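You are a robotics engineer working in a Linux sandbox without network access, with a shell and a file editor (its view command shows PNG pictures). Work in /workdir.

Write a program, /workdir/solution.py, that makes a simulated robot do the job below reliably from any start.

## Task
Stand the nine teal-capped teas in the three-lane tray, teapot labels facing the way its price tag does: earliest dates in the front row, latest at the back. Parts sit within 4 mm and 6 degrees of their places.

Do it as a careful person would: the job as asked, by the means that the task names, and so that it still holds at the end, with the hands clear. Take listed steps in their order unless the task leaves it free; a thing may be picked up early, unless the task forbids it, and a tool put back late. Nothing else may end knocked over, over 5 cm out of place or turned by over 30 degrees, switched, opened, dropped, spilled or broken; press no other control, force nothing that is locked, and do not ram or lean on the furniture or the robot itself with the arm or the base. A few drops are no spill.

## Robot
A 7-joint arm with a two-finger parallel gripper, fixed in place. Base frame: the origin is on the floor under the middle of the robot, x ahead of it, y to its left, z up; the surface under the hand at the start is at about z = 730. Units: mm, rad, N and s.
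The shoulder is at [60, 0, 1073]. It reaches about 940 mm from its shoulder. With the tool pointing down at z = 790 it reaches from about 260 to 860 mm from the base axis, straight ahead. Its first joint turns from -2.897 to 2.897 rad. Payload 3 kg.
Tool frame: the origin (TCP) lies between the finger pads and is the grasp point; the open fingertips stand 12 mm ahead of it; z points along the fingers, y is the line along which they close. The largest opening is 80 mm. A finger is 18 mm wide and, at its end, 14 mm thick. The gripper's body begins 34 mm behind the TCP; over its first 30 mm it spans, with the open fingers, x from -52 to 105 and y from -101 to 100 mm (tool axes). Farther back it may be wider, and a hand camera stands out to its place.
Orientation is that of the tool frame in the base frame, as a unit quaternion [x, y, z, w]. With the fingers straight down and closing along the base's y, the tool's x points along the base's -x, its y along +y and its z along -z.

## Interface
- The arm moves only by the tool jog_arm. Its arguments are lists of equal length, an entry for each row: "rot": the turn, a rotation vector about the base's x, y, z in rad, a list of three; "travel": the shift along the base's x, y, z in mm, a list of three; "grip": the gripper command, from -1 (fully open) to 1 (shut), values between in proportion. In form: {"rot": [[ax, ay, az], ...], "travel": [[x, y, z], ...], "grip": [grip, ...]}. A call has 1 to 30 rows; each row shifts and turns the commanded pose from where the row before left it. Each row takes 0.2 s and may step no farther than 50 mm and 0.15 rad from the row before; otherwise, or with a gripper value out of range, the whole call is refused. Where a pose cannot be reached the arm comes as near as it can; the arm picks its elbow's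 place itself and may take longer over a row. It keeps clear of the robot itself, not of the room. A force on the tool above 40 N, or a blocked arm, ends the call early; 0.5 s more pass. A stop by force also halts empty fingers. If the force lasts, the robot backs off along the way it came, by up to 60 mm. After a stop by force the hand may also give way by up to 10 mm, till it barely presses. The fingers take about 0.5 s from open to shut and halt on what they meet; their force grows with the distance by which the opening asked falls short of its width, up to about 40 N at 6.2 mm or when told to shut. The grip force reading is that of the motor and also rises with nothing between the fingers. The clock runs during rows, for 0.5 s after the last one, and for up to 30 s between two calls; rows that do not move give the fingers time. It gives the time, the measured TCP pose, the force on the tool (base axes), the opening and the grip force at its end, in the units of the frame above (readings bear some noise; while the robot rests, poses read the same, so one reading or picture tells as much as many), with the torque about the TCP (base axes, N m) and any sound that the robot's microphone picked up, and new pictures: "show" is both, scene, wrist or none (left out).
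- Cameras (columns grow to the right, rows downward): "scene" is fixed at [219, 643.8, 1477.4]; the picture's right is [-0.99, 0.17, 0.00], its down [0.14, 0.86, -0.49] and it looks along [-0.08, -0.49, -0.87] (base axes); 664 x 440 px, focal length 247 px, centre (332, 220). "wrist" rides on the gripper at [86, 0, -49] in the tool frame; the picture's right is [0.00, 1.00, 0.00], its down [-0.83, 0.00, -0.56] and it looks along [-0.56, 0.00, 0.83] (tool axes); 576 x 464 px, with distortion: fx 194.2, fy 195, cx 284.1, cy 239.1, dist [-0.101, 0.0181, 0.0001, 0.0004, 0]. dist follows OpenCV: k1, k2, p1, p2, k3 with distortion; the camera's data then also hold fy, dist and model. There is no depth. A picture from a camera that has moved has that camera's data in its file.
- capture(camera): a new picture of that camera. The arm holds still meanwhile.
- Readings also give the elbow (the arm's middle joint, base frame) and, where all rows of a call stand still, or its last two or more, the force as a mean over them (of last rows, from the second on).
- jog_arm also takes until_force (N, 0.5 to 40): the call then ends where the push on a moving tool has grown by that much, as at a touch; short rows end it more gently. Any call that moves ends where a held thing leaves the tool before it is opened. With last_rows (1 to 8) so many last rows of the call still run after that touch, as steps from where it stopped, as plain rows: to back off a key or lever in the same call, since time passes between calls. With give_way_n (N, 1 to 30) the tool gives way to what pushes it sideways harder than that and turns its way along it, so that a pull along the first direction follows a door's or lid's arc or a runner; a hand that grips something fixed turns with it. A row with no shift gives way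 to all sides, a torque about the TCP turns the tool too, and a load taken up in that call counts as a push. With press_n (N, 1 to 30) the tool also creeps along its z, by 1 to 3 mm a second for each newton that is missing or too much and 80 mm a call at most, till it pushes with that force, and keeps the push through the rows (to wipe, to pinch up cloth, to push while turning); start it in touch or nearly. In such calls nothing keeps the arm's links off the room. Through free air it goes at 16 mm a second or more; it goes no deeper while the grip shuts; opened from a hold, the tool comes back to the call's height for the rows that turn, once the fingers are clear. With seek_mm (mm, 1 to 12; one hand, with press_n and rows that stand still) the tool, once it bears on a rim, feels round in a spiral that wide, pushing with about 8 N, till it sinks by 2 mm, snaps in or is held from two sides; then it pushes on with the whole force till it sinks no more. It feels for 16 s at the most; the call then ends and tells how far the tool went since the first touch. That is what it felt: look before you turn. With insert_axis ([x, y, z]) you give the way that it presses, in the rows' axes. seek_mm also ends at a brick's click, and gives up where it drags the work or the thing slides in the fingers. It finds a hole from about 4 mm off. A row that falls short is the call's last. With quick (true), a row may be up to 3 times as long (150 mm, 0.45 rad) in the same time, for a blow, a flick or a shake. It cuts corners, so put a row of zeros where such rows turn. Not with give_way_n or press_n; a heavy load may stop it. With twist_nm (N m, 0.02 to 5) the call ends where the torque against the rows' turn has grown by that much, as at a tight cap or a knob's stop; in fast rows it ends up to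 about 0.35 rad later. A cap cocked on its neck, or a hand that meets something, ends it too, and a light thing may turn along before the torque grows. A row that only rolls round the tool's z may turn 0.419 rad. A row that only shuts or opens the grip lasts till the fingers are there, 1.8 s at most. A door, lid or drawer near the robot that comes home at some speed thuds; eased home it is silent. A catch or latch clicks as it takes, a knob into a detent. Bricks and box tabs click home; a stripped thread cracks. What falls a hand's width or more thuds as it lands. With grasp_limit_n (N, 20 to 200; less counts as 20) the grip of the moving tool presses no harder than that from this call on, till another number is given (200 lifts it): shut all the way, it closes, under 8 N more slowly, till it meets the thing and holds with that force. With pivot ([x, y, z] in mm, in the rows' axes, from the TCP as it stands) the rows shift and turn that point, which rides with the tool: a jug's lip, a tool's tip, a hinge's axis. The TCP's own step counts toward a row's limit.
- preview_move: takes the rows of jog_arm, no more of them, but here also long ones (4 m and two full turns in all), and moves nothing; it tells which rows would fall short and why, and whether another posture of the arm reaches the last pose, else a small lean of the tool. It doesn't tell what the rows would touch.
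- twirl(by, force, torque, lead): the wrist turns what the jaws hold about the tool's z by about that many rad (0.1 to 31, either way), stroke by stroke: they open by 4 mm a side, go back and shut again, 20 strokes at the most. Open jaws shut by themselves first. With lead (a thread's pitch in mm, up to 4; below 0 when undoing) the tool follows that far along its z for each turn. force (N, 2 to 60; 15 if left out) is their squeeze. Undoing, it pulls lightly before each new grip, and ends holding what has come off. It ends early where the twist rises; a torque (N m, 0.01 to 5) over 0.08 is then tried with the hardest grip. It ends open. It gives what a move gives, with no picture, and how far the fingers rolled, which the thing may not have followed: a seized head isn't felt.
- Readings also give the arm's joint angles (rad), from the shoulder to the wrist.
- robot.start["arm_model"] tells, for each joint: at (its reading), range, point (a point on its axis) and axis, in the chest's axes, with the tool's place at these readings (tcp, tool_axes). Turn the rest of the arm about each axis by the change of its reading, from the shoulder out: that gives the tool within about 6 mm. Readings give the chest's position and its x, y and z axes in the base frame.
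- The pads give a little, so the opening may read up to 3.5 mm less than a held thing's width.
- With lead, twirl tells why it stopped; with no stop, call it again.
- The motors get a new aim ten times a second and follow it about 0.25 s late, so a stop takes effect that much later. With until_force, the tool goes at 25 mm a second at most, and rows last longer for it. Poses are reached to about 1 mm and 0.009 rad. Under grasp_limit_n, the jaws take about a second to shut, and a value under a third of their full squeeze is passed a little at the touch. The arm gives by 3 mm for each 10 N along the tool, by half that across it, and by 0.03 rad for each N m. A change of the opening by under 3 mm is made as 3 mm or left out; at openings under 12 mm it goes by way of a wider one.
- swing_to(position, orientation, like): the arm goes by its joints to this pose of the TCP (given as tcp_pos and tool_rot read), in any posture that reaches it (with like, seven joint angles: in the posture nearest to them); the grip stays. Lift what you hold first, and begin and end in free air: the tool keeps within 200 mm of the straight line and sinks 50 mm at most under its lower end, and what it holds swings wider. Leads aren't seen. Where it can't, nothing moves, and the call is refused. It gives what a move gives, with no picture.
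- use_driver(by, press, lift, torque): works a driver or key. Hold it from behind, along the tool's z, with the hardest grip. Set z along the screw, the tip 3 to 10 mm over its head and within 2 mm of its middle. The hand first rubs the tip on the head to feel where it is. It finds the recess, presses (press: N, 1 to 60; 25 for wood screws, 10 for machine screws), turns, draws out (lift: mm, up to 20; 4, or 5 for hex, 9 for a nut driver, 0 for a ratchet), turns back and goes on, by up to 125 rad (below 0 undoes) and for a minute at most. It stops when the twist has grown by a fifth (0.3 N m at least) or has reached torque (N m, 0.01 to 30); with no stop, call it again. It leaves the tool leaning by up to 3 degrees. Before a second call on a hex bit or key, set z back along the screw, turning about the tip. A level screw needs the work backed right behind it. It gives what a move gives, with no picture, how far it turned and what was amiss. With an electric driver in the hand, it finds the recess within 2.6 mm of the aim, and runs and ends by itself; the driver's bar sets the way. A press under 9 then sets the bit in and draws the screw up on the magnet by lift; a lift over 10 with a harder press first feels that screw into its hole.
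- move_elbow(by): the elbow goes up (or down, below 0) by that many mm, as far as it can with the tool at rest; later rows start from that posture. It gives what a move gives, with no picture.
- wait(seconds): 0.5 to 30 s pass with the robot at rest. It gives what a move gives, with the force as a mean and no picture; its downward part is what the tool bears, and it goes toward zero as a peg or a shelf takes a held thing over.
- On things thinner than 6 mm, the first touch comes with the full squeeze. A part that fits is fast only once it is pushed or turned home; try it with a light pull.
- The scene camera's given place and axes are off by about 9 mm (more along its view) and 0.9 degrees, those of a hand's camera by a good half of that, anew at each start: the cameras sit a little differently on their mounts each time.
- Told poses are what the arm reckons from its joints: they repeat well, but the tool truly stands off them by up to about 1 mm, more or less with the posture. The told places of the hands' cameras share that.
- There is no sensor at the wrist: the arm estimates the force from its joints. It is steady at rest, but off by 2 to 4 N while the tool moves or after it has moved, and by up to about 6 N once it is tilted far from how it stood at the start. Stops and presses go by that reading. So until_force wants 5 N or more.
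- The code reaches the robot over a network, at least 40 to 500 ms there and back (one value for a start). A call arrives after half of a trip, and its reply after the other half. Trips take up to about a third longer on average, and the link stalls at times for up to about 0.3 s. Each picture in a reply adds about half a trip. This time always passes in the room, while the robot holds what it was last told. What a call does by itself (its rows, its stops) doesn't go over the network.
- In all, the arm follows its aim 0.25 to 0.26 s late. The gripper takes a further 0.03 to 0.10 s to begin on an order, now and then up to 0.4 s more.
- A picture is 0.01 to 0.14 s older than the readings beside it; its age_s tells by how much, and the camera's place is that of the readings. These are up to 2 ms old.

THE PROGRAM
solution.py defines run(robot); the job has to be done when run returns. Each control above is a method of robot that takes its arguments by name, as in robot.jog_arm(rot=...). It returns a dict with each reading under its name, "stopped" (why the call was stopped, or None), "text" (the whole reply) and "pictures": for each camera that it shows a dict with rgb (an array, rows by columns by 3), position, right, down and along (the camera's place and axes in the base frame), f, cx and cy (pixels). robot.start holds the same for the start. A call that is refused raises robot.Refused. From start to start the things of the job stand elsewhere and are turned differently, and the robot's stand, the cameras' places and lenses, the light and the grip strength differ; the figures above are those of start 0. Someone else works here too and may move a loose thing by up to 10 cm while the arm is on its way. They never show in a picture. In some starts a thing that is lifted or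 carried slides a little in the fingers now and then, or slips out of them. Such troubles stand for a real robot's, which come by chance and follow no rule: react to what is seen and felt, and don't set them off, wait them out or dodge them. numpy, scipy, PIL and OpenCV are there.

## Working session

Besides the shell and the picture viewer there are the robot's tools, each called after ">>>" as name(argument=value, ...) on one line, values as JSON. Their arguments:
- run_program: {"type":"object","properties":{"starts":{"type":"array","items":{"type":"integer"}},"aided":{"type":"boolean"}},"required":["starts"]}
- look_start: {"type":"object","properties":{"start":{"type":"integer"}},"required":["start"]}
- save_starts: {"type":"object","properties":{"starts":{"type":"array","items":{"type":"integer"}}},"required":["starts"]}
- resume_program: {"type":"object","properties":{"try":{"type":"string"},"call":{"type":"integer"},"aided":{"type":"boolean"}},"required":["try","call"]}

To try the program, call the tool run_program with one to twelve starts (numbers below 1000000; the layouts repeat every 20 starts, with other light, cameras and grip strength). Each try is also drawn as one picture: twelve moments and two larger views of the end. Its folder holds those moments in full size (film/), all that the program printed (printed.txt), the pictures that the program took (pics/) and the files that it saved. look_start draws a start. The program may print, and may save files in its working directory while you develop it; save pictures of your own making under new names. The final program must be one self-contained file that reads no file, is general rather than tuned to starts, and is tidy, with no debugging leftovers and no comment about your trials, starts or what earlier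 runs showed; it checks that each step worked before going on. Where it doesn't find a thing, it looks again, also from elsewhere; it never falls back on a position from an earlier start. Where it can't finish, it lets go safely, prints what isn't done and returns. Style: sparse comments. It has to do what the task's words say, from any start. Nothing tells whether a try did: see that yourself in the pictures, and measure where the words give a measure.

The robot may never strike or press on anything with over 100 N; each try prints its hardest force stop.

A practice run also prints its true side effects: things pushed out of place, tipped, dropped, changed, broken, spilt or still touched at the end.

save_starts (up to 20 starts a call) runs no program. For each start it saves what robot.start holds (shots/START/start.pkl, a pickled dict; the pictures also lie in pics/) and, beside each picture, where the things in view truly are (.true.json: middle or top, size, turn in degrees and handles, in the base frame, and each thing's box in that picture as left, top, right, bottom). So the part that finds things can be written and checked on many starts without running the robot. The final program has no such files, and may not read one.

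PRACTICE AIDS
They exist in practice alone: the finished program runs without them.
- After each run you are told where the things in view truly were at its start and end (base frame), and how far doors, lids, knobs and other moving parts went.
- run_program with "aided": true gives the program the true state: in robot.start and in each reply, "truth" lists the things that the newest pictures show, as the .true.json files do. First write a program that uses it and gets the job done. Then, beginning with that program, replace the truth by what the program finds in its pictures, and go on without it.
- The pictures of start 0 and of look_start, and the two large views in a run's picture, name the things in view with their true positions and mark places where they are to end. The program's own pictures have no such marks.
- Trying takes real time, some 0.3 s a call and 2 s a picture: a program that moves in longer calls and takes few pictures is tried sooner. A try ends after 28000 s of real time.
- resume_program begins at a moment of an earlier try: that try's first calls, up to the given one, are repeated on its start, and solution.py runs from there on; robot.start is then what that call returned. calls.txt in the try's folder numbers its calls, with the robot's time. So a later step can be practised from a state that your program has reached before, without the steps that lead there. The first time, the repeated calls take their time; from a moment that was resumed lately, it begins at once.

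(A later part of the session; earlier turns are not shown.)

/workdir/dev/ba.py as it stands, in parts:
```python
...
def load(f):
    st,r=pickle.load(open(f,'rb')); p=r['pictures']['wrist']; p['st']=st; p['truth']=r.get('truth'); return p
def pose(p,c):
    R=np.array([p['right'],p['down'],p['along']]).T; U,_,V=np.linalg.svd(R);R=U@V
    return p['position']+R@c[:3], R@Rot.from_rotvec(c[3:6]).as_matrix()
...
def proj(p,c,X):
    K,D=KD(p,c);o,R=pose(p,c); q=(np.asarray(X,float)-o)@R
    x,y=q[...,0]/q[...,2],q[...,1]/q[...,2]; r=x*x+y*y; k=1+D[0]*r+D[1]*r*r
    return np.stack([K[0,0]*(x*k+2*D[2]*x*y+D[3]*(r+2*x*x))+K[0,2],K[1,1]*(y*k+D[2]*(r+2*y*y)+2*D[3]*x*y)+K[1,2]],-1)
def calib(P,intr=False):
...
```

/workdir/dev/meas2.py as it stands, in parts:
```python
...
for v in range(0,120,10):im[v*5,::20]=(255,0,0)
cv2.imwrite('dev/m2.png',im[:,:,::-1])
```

>>> run_program(starts=[10,9,18,12], aided=true)

```text
start 10: the program ran to its end; ended at 342 s after 244 calls; force stops 0; side effects: none; picture: runs/005_start10/film.png
truly, at the start (base frame, mm): teal-capped tea bottle middle [164.0, 607.0, 807.0], turned 144.0 degrees; teal-capped tea bottle middle [215.0, 531.0, 807.0], turned 19.0 degrees; teal-capped tea bottle middle [266.0, 456.0, 807.0], turned 104.0 degrees; teal-capped tea bottle middle [117.0, 519.0, 807.0], turned -176.0 degrees; teal-capped tea bottle middle [168.0, 444.0, 807.0], turned 129.0 degrees; teal-capped tea bottle middle [576.0, 201.0, 807.0], turned 166.0 degrees; teal-capped tea bottle middle [695.0, 88.0, 807.0], turned -19.0 degrees; teal-capped tea bottle middle [611.0, 46.0, 807.0], turned 126.0 degrees; teal-capped tea bottle middle [539.0, 115.0, 807.0], turned 66.0 degrees; teal bottle cap middle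 [576.0, 201.0, 875.0], turned 166.0 degrees; teal bottle cap middle [539.0, 115.0, 875.0], turned 66.0 degrees; three-lane tray middle [399.0, 300.0, 753.0], turned -45.0 degrees; teal bottle cap middle [611.0, 46.0, 875.0], turned 126.0 degrees; teal bottle cap middle [266.0, 456.0, 875.0], turned 104.0 degrees; teal bottle cap middle [695.0, 88.0, 875.0], turned -19.0 degrees; front stop middle [675.0, 258.0, 756.0], turned -45.0 degrees
truly, at the end (base frame, mm): teal-capped tea bottle middle [402.0, 303.0, 812.0], turned -46.0 degrees; teal-capped tea bottle middle [355.0, 348.0, 812.0], turned -44.0 degrees; teal-capped tea bottle middle [488.0, 300.0, 812.0], turned -45.0 degrees; teal-capped tea bottle middle [443.0, 346.0, 812.0], turned -45.0 degrees; teal-capped tea bottle middle [397.0, 392.0, 812.0], turned -46.0 degrees; teal-capped tea bottle middle [360.0, 260.0, 812.0], turned -45.0 degrees; teal-capped tea bottle middle [403.0, 214.0, 812.0], turned -44.0 degrees; teal-capped tea bottle middle [313.0, 305.0, 812.0], turned -45.0 degrees; teal-capped tea bottle middle [449.0, 257.0, 812.0], turned -46.0 degrees; teal bottle cap middle [403.0, 214.0, 881.0], turned -44.0 degrees; teal bottle cap middle [449.0, 257.0, 881.0], turned -46.0 degrees; teal bottle cap middle [360.0, 260.0, 881.0], turned -45.0 degrees; teal bottle cap middle [402.0, 303.0, 881.0], turned -46.0 degrees; teal bottle cap middle [488.0, 300.0, 881.0], turned -45.0 degrees; teal bottle cap middle [313.0, 305.0, 881.0], turned -45.0 degrees; teal bottle cap middle [443.0, 346.0, 881.0], turned -45.0 degrees
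changed by as much as was asked; the commanded pose now lies on the row's line, as far along as the tool got
grip -0.39999999999999997 56.4 0.0 [-1.3, -0.1, -0.5] [359.0, 260.1, 878.4]
go [359. 260. 950.] [-0.9 -0.3  0.4] [ 2.  2. -0.] [-1.192, 0.784, 1.869, 2.637, -0.909, 1.023, -1.768] [-0.9, -0.1, -2.4] 56.4 323.5 None
pic 77 v5 9 [([360.0, 260.0, 812.0], -45.0, 0)]
TARGET [359. 260.   0.] {'name': 'teal-capped tea bottle', 'centre': [360.0, 260.0, 812.0], 'size': [58.0, 56.0, 146.0], 'yaw': -45.0, 'tilt': 0, 'foot_top_z': [739.0, 885.0]}
go [695.  88. 940.] [-0.7  0.2  0.1] [ 4. -0. -7.] [-0.799, 0.789, 1.124, 1.794, -0.798, 1.096, -1.407] [0.0, 0.5, -1.8] 80.0 326.2 None
pic 78 p6 9 []
go [695.  88. 873.] [-1.1  0.5  0.7] [ 3.  1. -5.] [-0.747, 0.883, 1.035, 1.805, -0.897, 1.011, -1.36] [1.3, -0.3, -1.0] 80.0 327.6 None
grip 1 39.4 27.9 [1.7, -0.3, -1.0] [694.0, 88.2, 873.7]
pic 79 g6 9 [([695.0, 88.0, 807.0], -18.0, 0)]
go [ 695.   88. 1045.] [-0.8  0.2  0.1] [ 2.  3. -5.] [-0.857, 0.679, 1.253, 1.696, -0.67, 1.276, -1.477] [-0.8, -0.4, -5.0] 39.4 331.1 None
pic 80 l6 9 [([694.0, 88.0, 979.0], -18.0, 0)]
go [ 405.  214. 1045.] [-1.3  0.  -0.5] [ 0.  6. -7.] [-1.632, 0.637, 2.253, 2.529, -0.534, 1.119, -0.576] [-0.8, -0.2, -2.7] 39.4 333.7 None
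go [405. 214. 920.] [-0.6  0.4  0.6] [ 1.  7. -7.] [-1.468, 0.361, 1.957, 2.669, -0.534, 0.691, -0.621] [0.0, 1.9, -3.2] 39.4 335.3 None
pic 81 c6 9 [([403.0, 213.0, 854.0], -44.0, 0)]
go [405. 214. 919.] [-0.5  0.4  0.5] [ 0.  6. -7.] [-1.463, 0.358, 1.95, 2.667, -0.531, 0.689, -0.627] [-0.1, 1.9, -2.3] 39.4 336.3 None
  resid [-0.1 -0.   0.1]
go [405. 214. 920.] [-0.5  0.3  0.4] [ 0.  6. -7.] [-1.463, 0.358, 1.95, 2.667, -0.531, 0.689, -0.627] [-0.1, 1.8, -2.1] 39.4 337.1 None
  resid [-0.   0.1  0.1]
go [405. 214. 872.] [-1.8  0.6  7.2] [ 0.  6. -7.] [-1.206, 0.199, 1.691, 2.693, -0.405, 0.513, -0.717] [0.1, -0.3, -1.8] 39.3 339.8 stopped in row 10: the force on the tool changed by as much as was asked; the commanded pose now lies on the row's line, as far along as the tool got
grip -0.39999999999999997 56.3 0.1 [0.1, 0.0, 0.9] [404.6, 214.4, 878.7]
go [405. 214. 950.] [ 0.5 -0.7  0.4] [ 1.  1. -0.] [-1.546, 0.452, 2.054, 2.646, -0.564, 0.803, -0.597] [0.7, -0.7, -1.9] 56.3 342.2 None
pic 82 v6 9 [([403.0, 214.0, 812.0], -44.0, 0)]
TARGET [404.8 214.3   0. ] {'name': 'teal-capped tea bottle', 'centre': [403.0, 214.0, 812.0], 'size': [58.0, 56.0, 146.0], 'yaw': -44.0, 'tilt': 0, 'foot_top_z': [739.0, 885.0]}

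start 9: the program crashed; ended at 301 s after 210 calls; force stops 0; side effects: none; picture: runs/005_start9/film.png
truly, at the start (base frame, mm): teal-capped tea bottle middle [174.0, 557.0, 807.0], turned 159.0 degrees; teal-capped tea bottle middle [242.0, 498.0, 807.0], turned 34.0 degrees; teal-capped tea bottle middle [311.0, 438.0, 807.0], turned 119.0 degrees; teal-capped tea bottle middle [150.0, 461.0, 807.0], turned -161.0 degrees; teal-capped tea bottle middle [219.0, 402.0, 807.0], turned 144.0 degrees; teal-capped tea bottle middle [657.0, 130.0, 807.0], turned 158.0 degrees; teal-capped tea bottle middle [759.0, 1.0, 807.0], turned -27.0 degrees; teal-capped tea bottle middle [670.0, -28.0, 807.0], turned 118.0 degrees; teal-capped tea bottle middle [608.0, 51.0, 807.0], turned 58.0 degrees; teal bottle cap middle [219.0, 402.0, 875.0], turned 144.0 degrees; teal bottle cap middle [311.0, 438.0, 875.0], turned 119.0 degrees; teal bottle cap middle [150.0, 461.0, 875.0], turned -161.0 degrees; teal bottle cap middle [242.0, 498.0, 875.0], turned 34.0 degrees; teal bottle cap middle [174.0, 557.0, 875.0], turned 159.0 degrees; shallow tea case middle [214.0, 465.0, 743.0], turned -41.0 degrees; three-lane tray middle [435.0, 265.0, 753.0], turned -45.0 degrees
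truly, at the end (base frame, mm): teal-capped tea bottle middle [437.0, 266.0, 812.0], turned -46.0 degrees; teal-capped tea bottle middle [242.0, 498.0, 807.0], turned 34.0 degrees; teal-capped tea bottle middle [526.0, 265.0, 812.0], turned -46.0 degrees; teal-capped tea bottle middle [481.0, 311.0, 812.0], turned -46.0 degrees; teal-capped tea bottle middle [435.0, 355.0, 812.0], turned -46.0 degrees; teal-capped tea bottle middle [657.0, 130.0, 807.0], turned 158.0 degrees; teal-capped tea bottle middle [759.0, 1.0, 807.0], turned -27.0 degrees; teal-capped tea bottle middle [349.0, 271.0, 812.0], turned -46.0 degrees; teal-capped tea bottle middle [483.0, 220.0, 812.0], turned -45.0 degrees; teal bottle cap middle [349.0, 271.0, 881.0], turned -46.0 degrees; teal bottle cap middle [437.0, 266.0, 881.0], turned -46.0 degrees; teal bottle cap middle [435.0, 355.0, 881.0], turned -46.0 degrees; teal bottle cap middle [481.0, 311.0, 881.0], turned -46.0 degrees; teal bottle cap middle [483.0, 220.0, 881.0], turned -45.0 degrees; teal bottle cap middle [526.0, 265.0, 881.0], turned -46.0 degrees; three-lane tray middle [435.0, 265.0, 753.0], turned -45.0 degrees
None
pic 68 v8 9 [([483.0, 220.0, 812.0], -45.0, 0)]
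TARGET [483.4 221.9   0. ] {'name': 'teal-capped tea bottle', 'centre': [483.0, 220.0, 812.0], 'size': [58.0, 56.0, 146.0], 'yaw': -45.0, 'tilt': 0, 'foot_top_z': [739.0, 885.0]}
go [670. -28. 940.] [0.7 0.6 0.2] [-3.  7.  6.] [0.572, 0.428, -0.661, 1.95, 0.33, 0.881, 0.031] [2.1, 1.8, -0.5] 80.0 281.1 None
pic 69 p7 8 []
go [670. -28. 873.] [0.4 0.1 0.5] [-6.  3.  4.] [0.515, 0.539, -0.585, 1.969, 0.415, 0.757, -0.021] [1.3, -0.4, 1.0] 80.0 282.6 None
grip 1 39.5 20.5 [1.1, -0.5, 0.9] [670.2, -27.8, 873.2]
pic 70 g7 8 []
go [ 670.  -28. 1045.] [0.  0.2 0.4] [-7.  5.  4.] [0.588, 0.267, -0.686, 1.857, 0.182, 1.087, 0.126] [0.0, 0.5, -3.4] 39.5 285.7 None
pic 71 l7 8 [([670.0, -28.0, 979.0], 118.0, 0)]
go [ 349.  271. 1045.] [0.6 1.7 0.1] [ 2.  4. -4.] [1.246, -0.48, -0.471, 2.576, -0.244, 1.014, -2.187] [2.1, 2.4, -4.3] 39.4 291.6 None
go [349. 271. 920.] [ 1.2  1.8 -0.4] [4. 4. 6.] [1.314, -0.204, -0.592, 2.716, -0.19, 0.606, -2.257] [1.5, 0.4, -2.9] 39.4 293.3 None
pic 72 c7 7 [([350.0, 273.0, 854.0], -45.0, 1), ([483.0, 220.0, 812.0], -45.0, 0)]
go [348. 269. 920.] [ 1.6  1.7 -0.4] [4. 6. 4.] [1.309, -0.213, -0.59, 2.721, -0.197, 0.607, -2.253] [2.4, 1.2, -2.0] 39.4 294.4 None
  resid [-0.4  0.1  0. ]
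go [348. 269. 920.] [ 0.9  1.6 -0.2] [4. 6. 6.] [1.309, -0.215, -0.588, 2.724, -0.199, 0.607, -2.251] [1.9, 0.5, -2.6] 39.4 295.3 None
  resid [ 0.7  0.1 -0.2]
go [348. 269. 872.] [1.1 1.8 6. ] [ 4. -6.  4.] [1.34, -0.073, -0.606, 2.745, -0.096, 0.452, -2.325] [1.2, 0.8, 0.5] 39.4 298.1 stopped in row 10: the force on the tool changed by as much as was asked; the commanded pose now lies on the row's line, as far along as the tool got
grip -0.39999999999999997 56.4 0.0 [1.2, 0.0, 0.5] [348.9, 270.9, 878.5]
go [349. 271. 950.] [ 0.2 -0.6  0.4] [6. 4. 0.] [1.269, -0.3, -0.546, 2.704, -0.229, 0.709, -2.229] [1.8, -0.4, 0.2] 56.4 300.6 None
pic 73 v7 7 [([349.0, 271.0, 812.0], -46.0, 0)]
Traceback (most recent call last):
  File "solution.py", line 80, in run
    h.grip(.3-.7);h.go(S+[0,0,950],step=25);h.g=-1;B=h.pic(f'v{i}');print('TARGET',np.round(S,1),B[i])
                                                                                                 ~^^^
IndexError: list index out of range

start 18: the program ran to its end; ended at 410 s after 244 calls; force stops 0; side effects: none; picture: runs/005_start18/film.png
truly, at the start (base frame, mm): teal-capped tea bottle middle [558.0, 294.0, 807.0], turned 97.0 degrees; teal-capped tea bottle middle [537.0, 205.0, 807.0], turned -28.0 degrees; teal-capped tea bottle middle [516.0, 117.0, 807.0], turned 57.0 degrees; teal-capped tea bottle middle [462.0, 270.0, 807.0], turned 137.0 degrees; teal-capped tea bottle middle [441.0, 182.0, 807.0], turned 82.0 degrees; teal-capped tea bottle middle [578.0, -294.0, 807.0], turned 113.0 degrees; teal-capped tea bottle middle [558.0, -456.0, 807.0], turned -72.0 degrees; teal-capped tea bottle middle [475.0, -414.0, 807.0], turned 73.0 degrees; teal-capped tea bottle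 middle [487.0, -315.0, 807.0], turned 13.0 degrees; teal bottle cap middle [516.0, 117.0, 875.0], turned 57.0 degrees; teal bottle cap middle [441.0, 182.0, 875.0], turned 82.0 degrees; teal bottle cap middle [537.0, 205.0, 875.0], turned -28.0 degrees; teal bottle cap middle [462.0, 270.0, 875.0], turned 137.0 degrees; three-lane tray middle [494.0, -70.0, 753.0], turned -90.0 degrees; teal bottle cap middle [558.0, 294.0, 875.0], turned 97.0 degrees; teal bottle cap middle [578.0, -294.0, 875.0], turned 113.0 degrees
truly, at the end (base frame, mm): teal-capped tea bottle middle [497.0, -68.0, 812.0], turned -92.0 degrees; teal-capped tea bottle middle [498.0, -5.0, 812.0], turned -90.0 degrees; teal-capped tea bottle middle [559.0, -136.0, 812.0], turned -91.0 degrees; teal-capped tea bottle middle [558.0, -71.0, 812.0], turned -91.0 degrees; teal-capped tea bottle middle [557.0, -5.0, 812.0], turned -91.0 degrees; teal-capped tea bottle middle [437.0, -70.0, 812.0], turned -91.0 degrees; teal-capped tea bottle middle [439.0, -133.0, 812.0], turned -89.0 degrees; teal-capped tea bottle middle [439.0, -8.0, 812.0], turned -90.0 degrees; teal-capped tea bottle middle [497.0, -134.0, 812.0], turned -91.0 degrees; teal bottle cap middle [439.0, -133.0, 881.0], turned -89.0 degrees; teal bottle cap middle [497.0, -134.0, 881.0], turned -91.0 degrees; teal bottle cap middle [437.0, -70.0, 881.0], turned -91.0 degrees; teal bottle cap middle [497.0, -68.0, 881.0], turned -92.0 degrees; teal bottle cap middle [559.0, -136.0, 881.0], turned -91.0 degrees; teal bottle cap middle [439.0, -8.0, 881.0], turned -90.0 degrees; teal bottle cap middle [558.0, -71.0, 881.0], turned -91.0 degrees
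he tool changed by as much as was asked; the commanded pose now lies on the row's line, as far along as the tool got
grip -0.39999999999999997 56.6 0.1 [-0.4, 1.4, -1.1] [437.9, -70.2, 877.9]
go [438. -70. 950.] [-1.   0.5 -0.1] [1. 2. 0.] [-0.798, -0.367, 0.656, 2.735, 0.335, 0.731, -2.787] [-0.2, 2.2, -2.1] 56.6 384.9 None
pic 77 v5 9 [([437.0, -70.0, 812.0], -91.0, 0)]
TARGET [437.5 -70.    0. ] {'name': 'teal-capped tea bottle', 'centre': [437.0, -70.0, 812.0], 'size': [58.0, 56.0, 146.0], 'yaw': -91.0, 'tilt': 0, 'foot_top_z': [739.0, 885.0]}
go [ 558. -456.  940.] [-0.3  1.1  0. ] [-2.  8. -4.] [-1.072, 0.553, 0.391, 1.677, -0.253, 0.965, -1.682] [-1.1, 0.7, -1.4] 80.0 388.9 None
pic 78 p6 9 []
go [ 558. -456.  873.] [-0.5 -0.3 -0.8] [-2.  8. -4.] [-1.047, 0.656, 0.353, 1.693, -0.293, 0.848, -1.662] [0.2, 0.2, -0.8] 80.0 391.6 None
grip 1 39.4 21.3 [1.1, 1.2, -2.2] [557.7, -456.3, 872.7]
pic 79 g6 9 []
go [ 558. -456. 1045.] [-0.5  0.1 -0.7] [-1.  9. -4.] [-1.065, 0.442, 0.394, 1.562, -0.185, 1.18, -1.728] [-0.4, 0.3, -5.4] 39.4 395.4 None
pic 80 l6 9 [([558.0, -456.0, 979.0], -72.0, 0)]
go [ 438. -135. 1045.] [-1.6  1.  -1.1] [ 2.  5. -6.] [-0.937, -0.496, 0.569, 2.567, 0.304, 1.03, -1.367] [0.3, 0.5, -3.8] 39.4 398.6 None
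go [ 438. -135.  920.] [-0.6  0.8 -0.1] [ 1.  3. -4.] [-0.962, -0.208, 0.653, 2.707, 0.218, 0.614, -1.281] [1.4, 1.5, -3.0] 39.4 400.5 None
pic 81 c6 9 [([437.0, -133.0, 854.0], -90.0, 1)]
go [ 438. -135.  920.] [-0.6  0.3  0.3] [ 2.  5. -4.] [-0.963, -0.204, 0.651, 2.704, 0.215, 0.618, -1.281] [0.5, 0.9, -5.1] 39.4 402.0 None
  resid [ 0.   0.5 -0.4]
go [ 438. -135.  920.] [-0.5 -0.  -0.5] [ 2.  5. -4.] [-0.965, -0.201, 0.653, 2.704, 0.213, 0.614, -1.279] [0.0, 0.6, -5.2] 39.4 403.1 None
  resid [-0.1  0.3  0.8]
go [ 438. -135.  872.] [-0.1  0.9  6.6] [ 2.  5. -4.] [-0.998, -0.056, 0.672, 2.721, 0.079, 0.469, -1.178] [-0.2, 2.8, -0.7] 39.4 406.0 stopped in row 10: the force on the tool changed by as much as was asked; the commanded pose now lies on the row's line, as far along as the tool got
grip -0.39999999999999997 56.6 0.0 [0.2, 0.0, -1.2] [437.0, -134.7, 878.2]
go [ 438. -135.  950.] [-0.4 -0.6 -0.2] [2. 1. 1.] [-0.916, -0.288, 0.597, 2.684, 0.248, 0.716, -1.309] [-0.8, 1.0, -2.9] 56.6 408.9 None
pic 82 v6 9 [([439.0, -133.0, 812.0], -89.0, 0)]
TARGET [ 437.5 -134.7    0. ] {'name': 'teal-capped tea bottle', 'centre': [439.0, -133.0, 812.0], 'size': [58.0, 56.0, 146.0], 'yaw': -89.0, 'tilt': 0, 'foot_top_z': [739.0, 885.0]}

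start 12: the program crashed; ended at 285 s after 210 calls; force stops 0; side effects: none; picture: runs/005_start12/film.png
truly, at the start (base frame, mm): teal-capped tea bottle middle [294.0, 710.0, 807.0], turned 148.0 degrees; teal-capped tea bottle middle [350.0, 638.0, 807.0], turned 23.0 degrees; teal-capped tea bottle middle [406.0, 567.0, 807.0], turned 108.0 degrees; teal-capped tea bottle middle [253.0, 620.0, 807.0], turned -172.0 degrees; teal-capped tea bottle middle [309.0, 548.0, 807.0], turned 133.0 degrees; teal-capped tea bottle middle [744.0, 262.0, 807.0], turned 156.0 degrees; teal-capped tea bottle middle [841.0, 130.0, 807.0], turned -29.0 degrees; teal-capped tea bottle middle [751.0, 103.0, 807.0], turned 116.0 degrees; teal-capped tea bottle middle [692.0, 184.0, 807.0], turned 56.0 degrees; teal bottle cap middle [692.0, 184.0, 875.0], turned 56.0 degrees; teal bottle cap middle [751.0, 103.0, 875.0], turned 116.0 degrees
truly, at the end (base frame, mm): teal-capped tea bottle middle [542.0, 376.0, 812.0], turned -46.0 degrees; teal-capped tea bottle middle [498.0, 419.0, 812.0], turned -44.0 degrees; teal-capped tea bottle middle [632.0, 373.0, 812.0], turned -46.0 degrees; teal-capped tea bottle middle [253.0, 619.0, 807.0], turned -173.0 degrees; teal-capped tea bottle middle [541.0, 465.0, 812.0], turned -46.0 degrees; teal-capped tea bottle middle [744.0, 262.0, 807.0], turned 156.0 degrees; teal-capped tea bottle middle [841.0, 130.0, 807.0], turned -29.0 degrees; teal-capped tea bottle middle [458.0, 379.0, 812.0], turned -45.0 degrees; teal-capped tea bottle middle [588.0, 330.0, 812.0], turned -46.0 degrees; teal bottle cap middle [458.0, 379.0, 881.0], turned -45.0 degrees; teal bottle cap middle [498.0, 419.0, 881.0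], turned -44.0 degrees; teal bottle cap middle [542.0, 376.0, 881.0], turned -46.0 degrees; teal bottle cap middle [541.0, 465.0, 881.0], turned -46.0 degrees; teal bottle cap middle [588.0, 330.0, 881.0], turned -46.0 degrees; teal bottle cap middle [632.0, 373.0, 881.0], turned -46.0 degrees; three-lane tray middle [541.0, 371.0, 753.0], turned -45.0 degrees
68 v8 9 [([588.0, 330.0, 812.0], -46.0, 0)]
TARGET [589.4 327.9   0. ] {'name': 'teal-capped tea bottle', 'centre': [588.0, 330.0, 812.0], 'size': [58.0, 56.0, 146.0], 'yaw': -46.0, 'tilt': 0, 'foot_top_z': [739.0, 885.0]}
go [751. 103. 940.] [ 0.3  1.7 -0.1] [ 3. -5.  4.] [-0.293, 0.668, 0.555, 1.553, -0.386, 1.026, 0.693] [1.1, 0.1, -0.4] 79.9 264.9 None
pic 69 p7 9 []
go [751. 103. 873.] [ 0.6 -0.5  0.2] [ 5. -5.  4.] [-0.283, 0.766, 0.527, 1.573, -0.449, 0.92, 0.724] [1.4, 1.2, 1.1] 79.9 267.0 None
grip 1 39.4 37.9 [1.4, 0.9, 1.1] [751.6, 102.6, 873.1]
pic 70 g7 9 [([751.0, 104.0, 807.0], 116.0, 0)]
go [ 751.  103. 1045.] [ 0.2 -0.2  0.3] [ 4. -1.  4.] [-0.314, 0.571, 0.609, 1.433, -0.33, 1.241, 0.654] [2.4, 0.8, -3.3] 39.4 270.7 None
pic 71 l7 9 [([750.0, 104.0, 980.0], 116.0, 0)]
go [ 455.  377. 1045.] [0.9 0.9 0.1] [ 0.  4. -4.] [-0.686, 0.438, 1.562, 2.082, -0.49, 1.108, -2.026] [1.6, 1.2, -2.8] 39.4 276.4 None
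go [455. 377. 920.] [1.2 1.6 0.1] [-2.  2. -4.] [-0.393, 0.553, 1.192, 2.176, -0.689, 0.874, -1.908] [0.8, -0.3, -2.3] 39.4 278.1 None
pic 72 c7 7 [([458.0, 379.0, 854.0], -45.0, 1)]
go [454. 375. 920.] [1.3 1.  0.2] [-4.  4. -4.] [-0.401, 0.548, 1.199, 2.185, -0.686, 0.871, -1.909] [0.6, 0.4, -3.6] 39.4 279.0 None
  resid [-0.1  0.6 -0.1]
go [454. 376. 920.] [1.4 0.5 0.3] [-4.  4. -4.] [-0.401, 0.548, 1.199, 2.183, -0.686, 0.873, -1.909] [0.4, 0.4, -3.7] 39.4 279.8 None
  resid [-0.1  0.5 -0.1]
go [454. 376. 872.] [1.6 1.3 6.8] [-4.  4.  4.] [-0.307, 0.613, 1.08, 2.182, -0.775, 0.81, -1.864] [0.1, 1.5, -2.2] 39.4 282.6 stopped in row 10: the force on the tool changed by as much as was asked; the commanded pose now lies on the row's line, as far along as the tool got
grip -0.39999999999999997 56.4 0.3 [-0.1, 1.4, 0.2] [455.6, 377.1, 878.7]
go [455. 377. 950.] [-0.1 -0.5 -0.4] [-2. -0.  0.] [-0.464, 0.497, 1.278, 2.176, -0.618, 0.911, -1.96] [0.9, 2.5, -0.1] 56.4 284.8 None
pic 73 v7 7 [([458.0, 379.0, 812.0], -45.0, 0)]
Traceback (most recent call last):
  File "solution.py", line 80, in run
    h.grip(.3-.7);h.go(S+[0,0,950],step=25);h.g=-1;B=h.pic(f'v{i}');print('TARGET',np.round(S,1),B[i])
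                                                                                                 ~^^^
IndexError: list index out of range
```

```bash
cd /workdir; for s in 10 9 18 12; do echo == $s; grep -B1 -A14 -e ^ODD runs/005_start$s/printed.txt | grep -v -e chest -e elbow: -e torque -e opening: -e force: -e tcp_pos -e tool_rot -e "joint angles" -e ^pic -e "^--" -e "joints allow" | cut -c1-260 | head -12;  grep -B12 -A6 LOST runs/005_start$s/printed.txt | cut -c1-250; done
```

```text
== 10
== 9
go [777.   8. 910.] [-1.6 -0.9  3.3] [ 15. -38.   8.] [2.864, -1.312, -2.058, 0.616, -1.066, 1.923, -3.241] [1.2, 1.1, 1.8] 80.0 111.6 None
ODD clock: 111.6
out of reach, approached as far as the arm can: row 4 (row 4: joint 1 at its end (1 is at the shoulder); short by 4.0 mm and 0.035 rad)
go [776.   7. 950.] [-0.3 -0.2  0. ] [-1.  4.  3.] [2.344, -1.178, -1.805, 1.384, -1.136, 1.435, -2.99] [2.4, 2.2, 0.2] 80.0 113.2 None
go [765.  19. 910.] [ -6.  -17.   36.1] [ 404. -135.    3.] [2.834, -0.634, -2.745, 1.527, -0.29, 1.052, 2.077] [-1.0, 0.7, 1.2] 80.0 124.4 None
ODD clock: 124.4
out of reach, approached as far as the arm can: row 1 (row 1: joint 1, 7 at its end (1 is at the shoulder); short by 8.0 mm and 0.087 rad)
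go [755.  20. 910.] [0.4 1.  0. ] [-7. -1. -2.] [2.759, -0.73, -2.499, 1.595, -0.998, 1.133, 2.012] [0.8, 2.3, -0.8] 80.0 127.3 None
go [242. 498. 940.] [ 34.8 -29.8   0.6] [   2.    2. -361.] [2.855, -0.988, -1.587, 2.234, -1.098, 1.211, -0.731] [1.9, 1.0, -0.1] 80.0 222.1 None
ODD clock: 222.1
out of reach, approached as far as the arm can: row 20 (row 20: joint 1 at its end (1 is at the shoulder); short by 12.0 mm and 0.087 rad)
go [242. 498. 873.] [ 34.7 -29.8  66.7] [ 2.  1. -2.] [2.857, -1.004, -1.583, 2.234, -1.112, 1.222, -0.723] [0.1, 1.0, 0.8] 80.0 223.2 None
elbow: [340.0, 3.9, 1241.9]
out of reach, approached as far as the arm can: row 1 (row 1: joint 1 at its end (1 is at the shoulder); short by 20.0 mm and 0.0 rad)
joints allow a turn about the tool's z of: [2.793, -2.967]
chest position: [-0.2, -0.1, 1072.9]
chest axes: [[1.0, 0.0, 0.0], [0.0, 1.0, 0.0], [0.0, 0.0, 1.0]]
grip 1 0.0 16.9 [0.2, 1.0, 0.7] [276.7, 468.1, 939.6]
pic 54 g1 9 []
go [ 242.  498. 1045.] [-0.5  0.7 -0.7] [ 2.  1. -0.] [2.859, -0.674, -1.452, 2.122, -0.721, 1.215, -0.852] [1.5, 0.2, 0.4] 0.0 226.2 None
pic 55 l1 9 []
go [ 392.  313. 1045.] [-1.1 -0.1 -0.3] [ 6. -3. -1.] [2.075, -0.731, -1.18, 2.367, -0.723, 1.203, -0.257] [0.4, 1.9, 0.6] 0.0 228.7 None
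go [392. 313. 920.] [-0.7  0.6 -0.1] [ 1. -4.  1.] [2.297, -0.635, -1.567, 2.473, -0.874, 0.885, -0.197] [0.1, 1.3, -0.2] 0.0 230.3 None
pic 56 c1 9 []
LOST
grip -1 79.4 0.1 [0.3, -0.6, 0.4] [391.2, 313.5, 919.3]
go [ 392.  313. 1045.] [-0.5 -0.3  0.1] [ 6. -6.  0.] [2.072, -0.724, -1.178, 2.367, -0.719, 1.199, -0.262] [3.2, 0.6, -0.4] 79.4 233.1 None
pic 57 x 9 []
pic 58 y 6 []
go [174. 557. 940.] [ 0.  -0.2  0.1] [ 4. -1.  0.] [1.892, 0.262, -0.534, 2.136, 0.187, 0.782, -2.32] [1.5, 0.3, -0.2] 79.4 238.3 None
pic 59 p0 5 []
== 18
go [425. 172. 950.] [-4.2  1.3 -0.6] [0. 6. 3.] [-1.58, 0.553, 1.976, 2.649, -0.684, 0.864, 0.384] [-0.3, 0.2, -1.6] 80.0 114.5 None
ODD clock: 114.5
go [ 578. -294.  950.] [ 1.  -0.2  0.7] [-0. -4.  1.] [-1.618, 0.716, 1.244, 1.97, -0.792, 1.058, 0.087] [0.1, 0.6, -1.5] 80.0 118.3 None
go [ 559. -292.  910.] [ 1.  -0.2 -0.2] [ 3. -5. -3.] [-1.805, 0.71, 1.157, 2.278, -1.136, 0.36, 0.276] [1.0, -0.6, -1.2] 80.0 120.7 None
go [558.  -5. 920.] [-3.5 -1.5 -1.3] [-2. -4.  1.] [-1.71, -0.716, 1.679, 2.34, 0.925, 0.955, 0.136] [-0.3, 1.2, -3.5] 39.4 195.6 None
ODD clock: 195.6
go [558.  -5. 920.] [0.8 1.3 0.5] [-3. -3.  3.] [-1.716, -0.717, 1.682, 2.325, 0.92, 0.962, 0.145] [-0.3, 1.1, -4.0] 39.4 197.2 None
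  resid [-0.8 -1.3 -0.5]
== 12
go [352. 657. 910.] [-0.7 -1.7  3. ] [42. -1.  1.] [0.939, 1.295, 0.904, 0.532, -0.909, 1.909, -3.272] [-0.2, -0.1, 0.3] 79.9 46.5 None
ODD clock: 46.5
out of reach, approached as far as the arm can: row 4 (row 4: the arm is stretched; short by 4.0 mm and 0.035 rad)
go [351. 656. 950.] [ 0.2 -0.6  0.7] [-4. -1.  1.] [0.394, 1.051, 1.18, 1.388, -0.97, 1.339, -3.016] [0.1, 0.0, 1.1] 79.9 48.0 None
go [858. 139. 910.] [-14.6  -5.9  37.6] [ 203. -368.    6.] [-0.101, 1.271, 0.963, 0.559, -0.909, 1.56, -3.306] [1.1, 0.5, -0.4] 79.9 105.0 None
ODD clock: 105.0
out of reach, approached as far as the arm can: row 1 (row 1: the arm is stretched; short by 8.0 mm and 0.087 rad)
go [843. 134. 950.] [ 0.2  0.4 -0.7] [-1.  4. -2.] [-0.173, 1.232, 0.986, 0.693, -0.908, 1.497, -3.264] [0.8, 0.1, 0.4] 79.9 106.1 None
go [844. 149. 910.] [ -5.  -12.9  25. ] [279. -54.  -4.] [0.105, 1.229, 0.393, 0.475, -0.52, 1.543, 2.046] [0.7, 0.3, 0.3] 79.9 116.3 None
ODD clock: 116.3
out of reach, approached as far as the arm can: row 2 (row 2: the arm is stretched; short by 6.0 mm and 0.07 rad)
go [837. 149. 910.] [0.1 0.5 0.6] [1. 1. 6.] [0.344, 1.087, -0.117, 0.806, -0.354, 1.309, 1.761] [1.4, 0.1, 0.8] 79.9 117.9 None
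opening: 0.0
grasp_force: 29.4
joint angles: [0.471, 0.593, 0.937, 1.756, -0.539, 1.066, 0.677]
elbow: [223.0, 158.1, 1307.9]
joints allow a turn about the tool's z of: [1.571, -4.538]
chest position: [0.1, 0.1, 1073.0]
chest axes: [[1.0, 0.0, 0.0], [0.0, 1.0, 0.0], [0.0, 0.0, 1.0]]
stopped in row 4: the held thing left the tool; the commanded pose is now the measured one
pic 45 l3 9 [([253.0, 619.0, 807.0], -173.0, 0)]
go [ 586.  416. 1045.] [ 0.2 -0.1  0.1] [-4.  6.  4.] [-0.234, 0.82, 1.267, 1.536, -0.789, 1.379, -2.046] [1.3, 0.8, 0.9] 0.0 173.6 None
go [586. 416. 920.] [0.4 0.5 0.4] [-6.  4. -2.] [-0.197, 0.944, 1.131, 1.644, -0.916, 1.18, -1.974] [1.0, 0.6, 0.0] 0.0 175.2 None
pic 46 c3 9 []
LOST
grip -1 79.9 0.0 [1.2, 0.6, 0.3] [587.2, 416.0, 920.2]
go [ 586.  416. 1045.] [ 0.9 -0.8  0.5] [-2. -2. -0.] [-0.237, 0.817, 1.267, 1.541, -0.791, 1.374, -2.042] [0.6, 1.3, 0.0] 79.9 177.8 None
pic 47 x 9 []
pic 48 y 8 []
go [406. 567. 940.] [ 1.4 -1.8  0.7] [-0. -2. -1.] [0.148, 0.846, 1.103, 1.684, -0.826, 1.148, -1.182] [0.8, -0.4, 0.4] 79.9 180.7 None
pic 49 p2 6 []
```

```bash
cd /workdir; grep -A22 "pic 43" runs/005_start12/printed.txt | cut -c1-200; grep -c "held thing" runs/005_*/printed.txt; for s in 10 9 18 12; do python3 - <<E
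import sys; sys.path.insert(0,'dev')
from ba import *
np.set_printoptions(suppress=True)
D='runs/005_start$s'
calib([load(f) for f in sorted(glob.glob(D+'/*s.pkl'))])
c=calib([load(f) for f in sorted(glob.glob(D+'/*s.pkl')+glob.glob(D+'/*d?.pkl'))]); np.save(D+'/c.npy',c)
E
done
```

```text
pic 43 p3 9 []
go [253. 620. 873.] [ 0.7 -1.3  0.8] [ 5. -2. -5.] [0.559, 0.738, 0.805, 1.798, -0.67, 0.895, 0.75] [1.0, 0.0, 0.7] 79.9 167.0 None
grip 1 39.4 38.1 [0.6, 0.1, 0.6] [253.7, 618.8, 874.0]
pic 44 g3 9 []
go [ 253.  620. 1045.] [  1.   -0.8 -65.5] [ 7. -1. -5.] [0.471, 0.593, 0.937, 1.756, -0.539, 1.066, 0.677] [1.9, 0.4, 0.9] 0.0 169.6 stopped in row 4: the held thing left the tool; the commanded pose
ODD clock: 169.6
tcp_pos: [254.0, 619.2, 979.5]
tool_rot: [-0.444, 0.896, 0.003, 0.002]
contact_force: [1.9, 0.4, 0.9]
ft_torque: [-0.08, 0.24, -0.06]
opening: 0.0
grasp_force: 29.4
joint angles: [0.471, 0.593, 0.937, 1.756, -0.539, 1.066, 0.677]
elbow: [223.0, 158.1, 1307.9]
joints allow a turn about the tool's z of: [1.571, -4.538]
chest position: [0.1, 0.1, 1073.0]
chest axes: [[1.0, 0.0, 0.0], [0.0, 1.0, 0.0], [0.0, 0.0, 1.0]]
stopped in row 4: the held thing left the tool; the commanded pose is now the measured one
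pic 45 l3 9 [([253.0, 619.0, 807.0], -173.0, 0)]
go [ 586.  416. 1045.] [ 0.2 -0.1  0.1] [-4.  6.  4.] [-0.234, 0.82, 1.267, 1.536, -0.789, 1.379, -2.046] [1.3, 0.8, 0.9] 0.0 173.6 None
go [586. 416. 920.] [0.4 0.5 0.4] [-6.  4. -2.] [-0.197, 0.944, 1.131, 1.644, -0.916, 1.18, -1.974] [1.0, 0.6, 0.0] 0.0 175.2 None
pic 46 c3 9 []
LOST
runs/005_start10/printed.txt:0
runs/005_start12/printed.txt:2
runs/005_start18/printed.txt:0
runs/005_start9/printed.txt:0
[ 0.5704  1.7672 -1.8007 -0.0068 -0.0025 -0.0017] 380 0.31329376532250325
[ 0.8971  1.5422 -1.3881 -0.007  -0.0039 -0.0025] 4238 0.21651634187108604
[-2.1727 -0.3955 10.9914 -0.0042 -0.0004  0.005 ] 210 0.5934216994154272
[-2.8752  0.7581 10.4913 -0.0027  0.0011  0.0041] 2774 0.2985901813483704
[ 3.0614  0.3465  2.8532  0.0013  0.0015 -0.0168] 533 0.9850632895309575
[ 2.2867  0.391   2.6613  0.0008  0.0039 -0.0177] 4442 0.30588571860907904
[-0.8521  5.417  -1.6968 -0.0032 -0.002   0.0044] 328 1.3602947272025663
[ 0.8631  4.365  -4.4828 -0.0067 -0.0086  0.0029] 4304 0.34359383863571913
```

```bash
cd /workdir; cat > dev/dates0.py <<'E'
import sys; sys.path.insert(0,'dev')
from ba import *
cols=[]
for s in (10,9):
    D=f'runs/005_start{s}/';c=np.load(D+'c.npy')
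    B=[t for t in load(D+'001s.pkl')['truth'] if t['name']=='teal-capped tea bottle']
    rows=[]
    for i,b in enumerate(B):
        r=[]
        for f in sorted(glob.glob(D+f'*d{i}.pkl')):
            p=load(f)
            u,z=np.meshgrid(np.arange(-28,28,.2),np.arange(55,38,-.2));a=u/28.2+np.radians(b['yaw']+90)
            X=np.stack([b['centre'][0]+28.2*np.cos(a),b['centre'][1]+28.2*np.sin(a),734+z],-1)
            uv=proj(p,c,X).astype(np.float32);im=cv2.remap(p['rgb'],uv[...,0],uv[...,1],cv2.INTER_LANCZOS4)
            r.append(np.clip(im*(200/np.percentile(im,90)),0,255).astype(np.uint8))
        rows.append(np.hstack(r))
    cols.append(np.vstack(rows))
cv2.imwrite('dev/m.png',np.hstack(cols)[:,:,::-1])
E
python3 dev/dates0.py
```

```text
(no output)
```

View /workdir/dev/m.png

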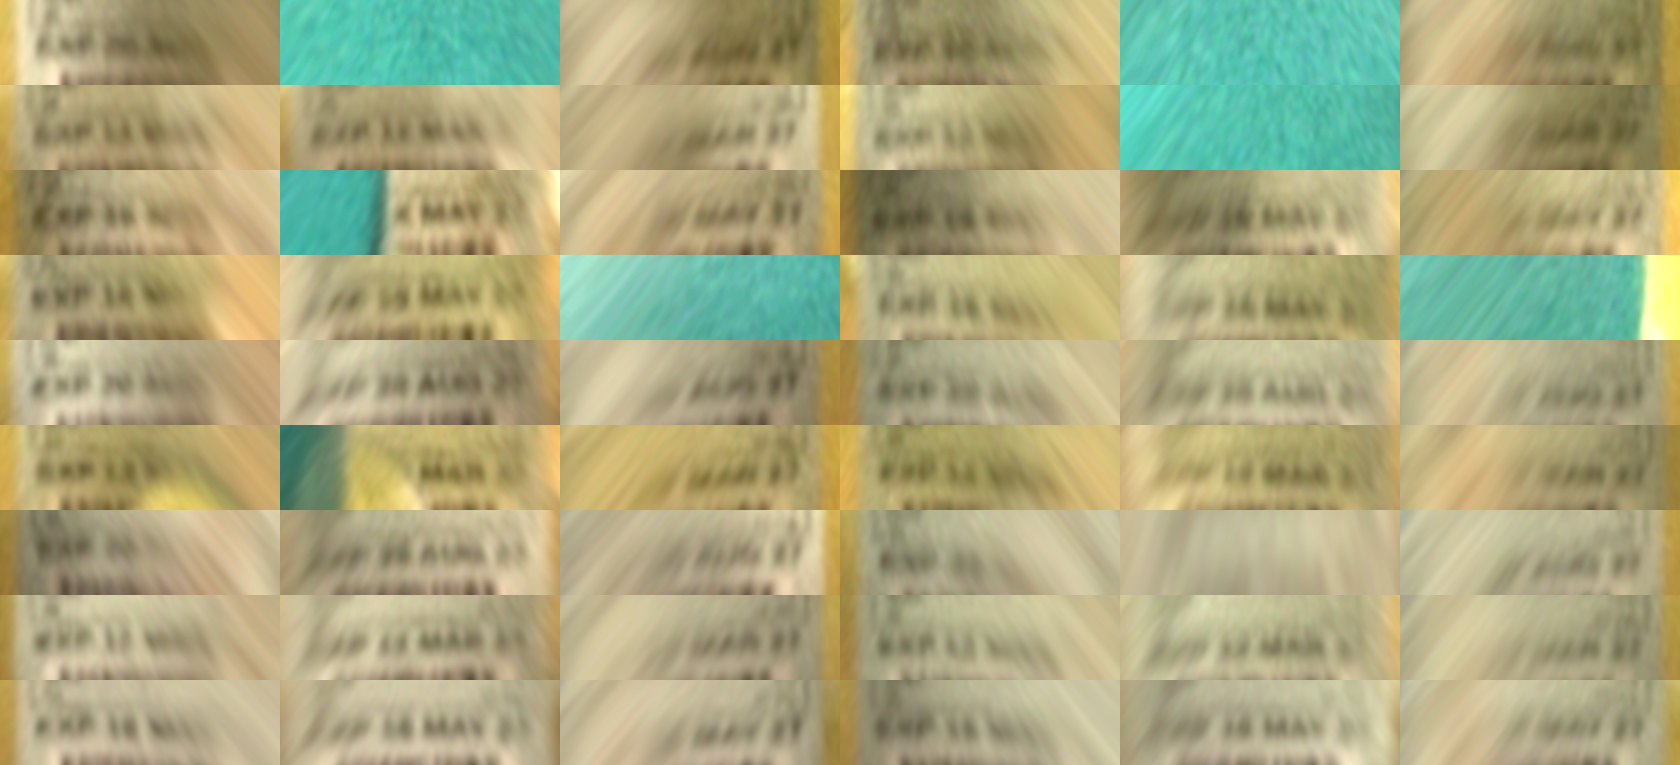

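```bash
cd /workdir; cat > dev/dates1.py <<'E'
import sys; sys.path.insert(0,'dev')
from ba import *
cols=[]
for s in (10,9):
    D=f'runs/005_start{s}/';c=np.load(D+'c.npy');L=[]
    for f in sorted(glob.glob(D+'*.pkl')):
        if f.endswith('y.pkl'):continue
        p=load(f);o,R=pose(p,c)
        for b in [t for t in p['truth'] if t['name']=='teal-capped tea bottle' and t['centre'][2]<810]:
            u,z=np.meshgrid(np.arange(-28,28,.2),np.arange(55,38,-.2));a=u/28.2+np.radians(b['yaw']+90)
            X=np.stack([b['centre'][0]+28.2*np.cos(a),b['centre'][1]+28.2*np.sin(a),734+z],-1)
            q=(X[42,160]-o)@R
            if q[2]<.4*np.linalg.norm(q) or (o-X[42,160])[:2]@[np.cos(a[42,160]),np.sin(a[42,160])]<0: continue
            uv=proj(p,c,X).astype(np.float32);m=uv[42,160]
            if not(10<m[0]<566 and 10<m[1]<330):continue
            J=np.array([uv[42,165]-m,uv[47,160]-m]);sv=np.linalg.svd(J)[1]
            im=cv2.remap(p['rgb'],uv[...,0],uv[...,1],cv2.INTER_LANCZOS4)
            k=im[30:50,120:200].mean((0,1))
            if k[0]<.8*k[1] or k[2]<.55*k[1]:continue
            im=np.clip(im*(200/np.percentile(im,90)),0,255).astype(np.uint8)
            cv2.putText(im,f'{sv[0]:.2f} {sv[1]:.2f} at {m[0]:.0f},{m[1]:.0f}',(2,12),0,.4,(255,0,0));L.append((-sv[1],len(L),im))
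    L.sort();L=[l[2] for l in L[:21]]
    cols.append(np.vstack([np.hstack(L[i:i+3]) for i in range(0,21,3)]))
cv2.imwrite('dev/m.png',np.hstack(cols)[:,:,::-1])
a=cv2.imread('shots/3/pics/000_scene.png')[0:130,470:640];b=cv2.imread('shots/1/pics/000_scene.png')[0:130,240:410];d=cv2.imread('shots/0/pics/000_scene.png')[120:250,140:310]
cv2.imwrite('dev/m2.png',cv2.resize(np.hstack([a,b,d]),None,fx=3,fy=3,interpolation=cv2.INTER_CUBIC))
E
python3 dev/dates1.py
```

```text
(no output)
```

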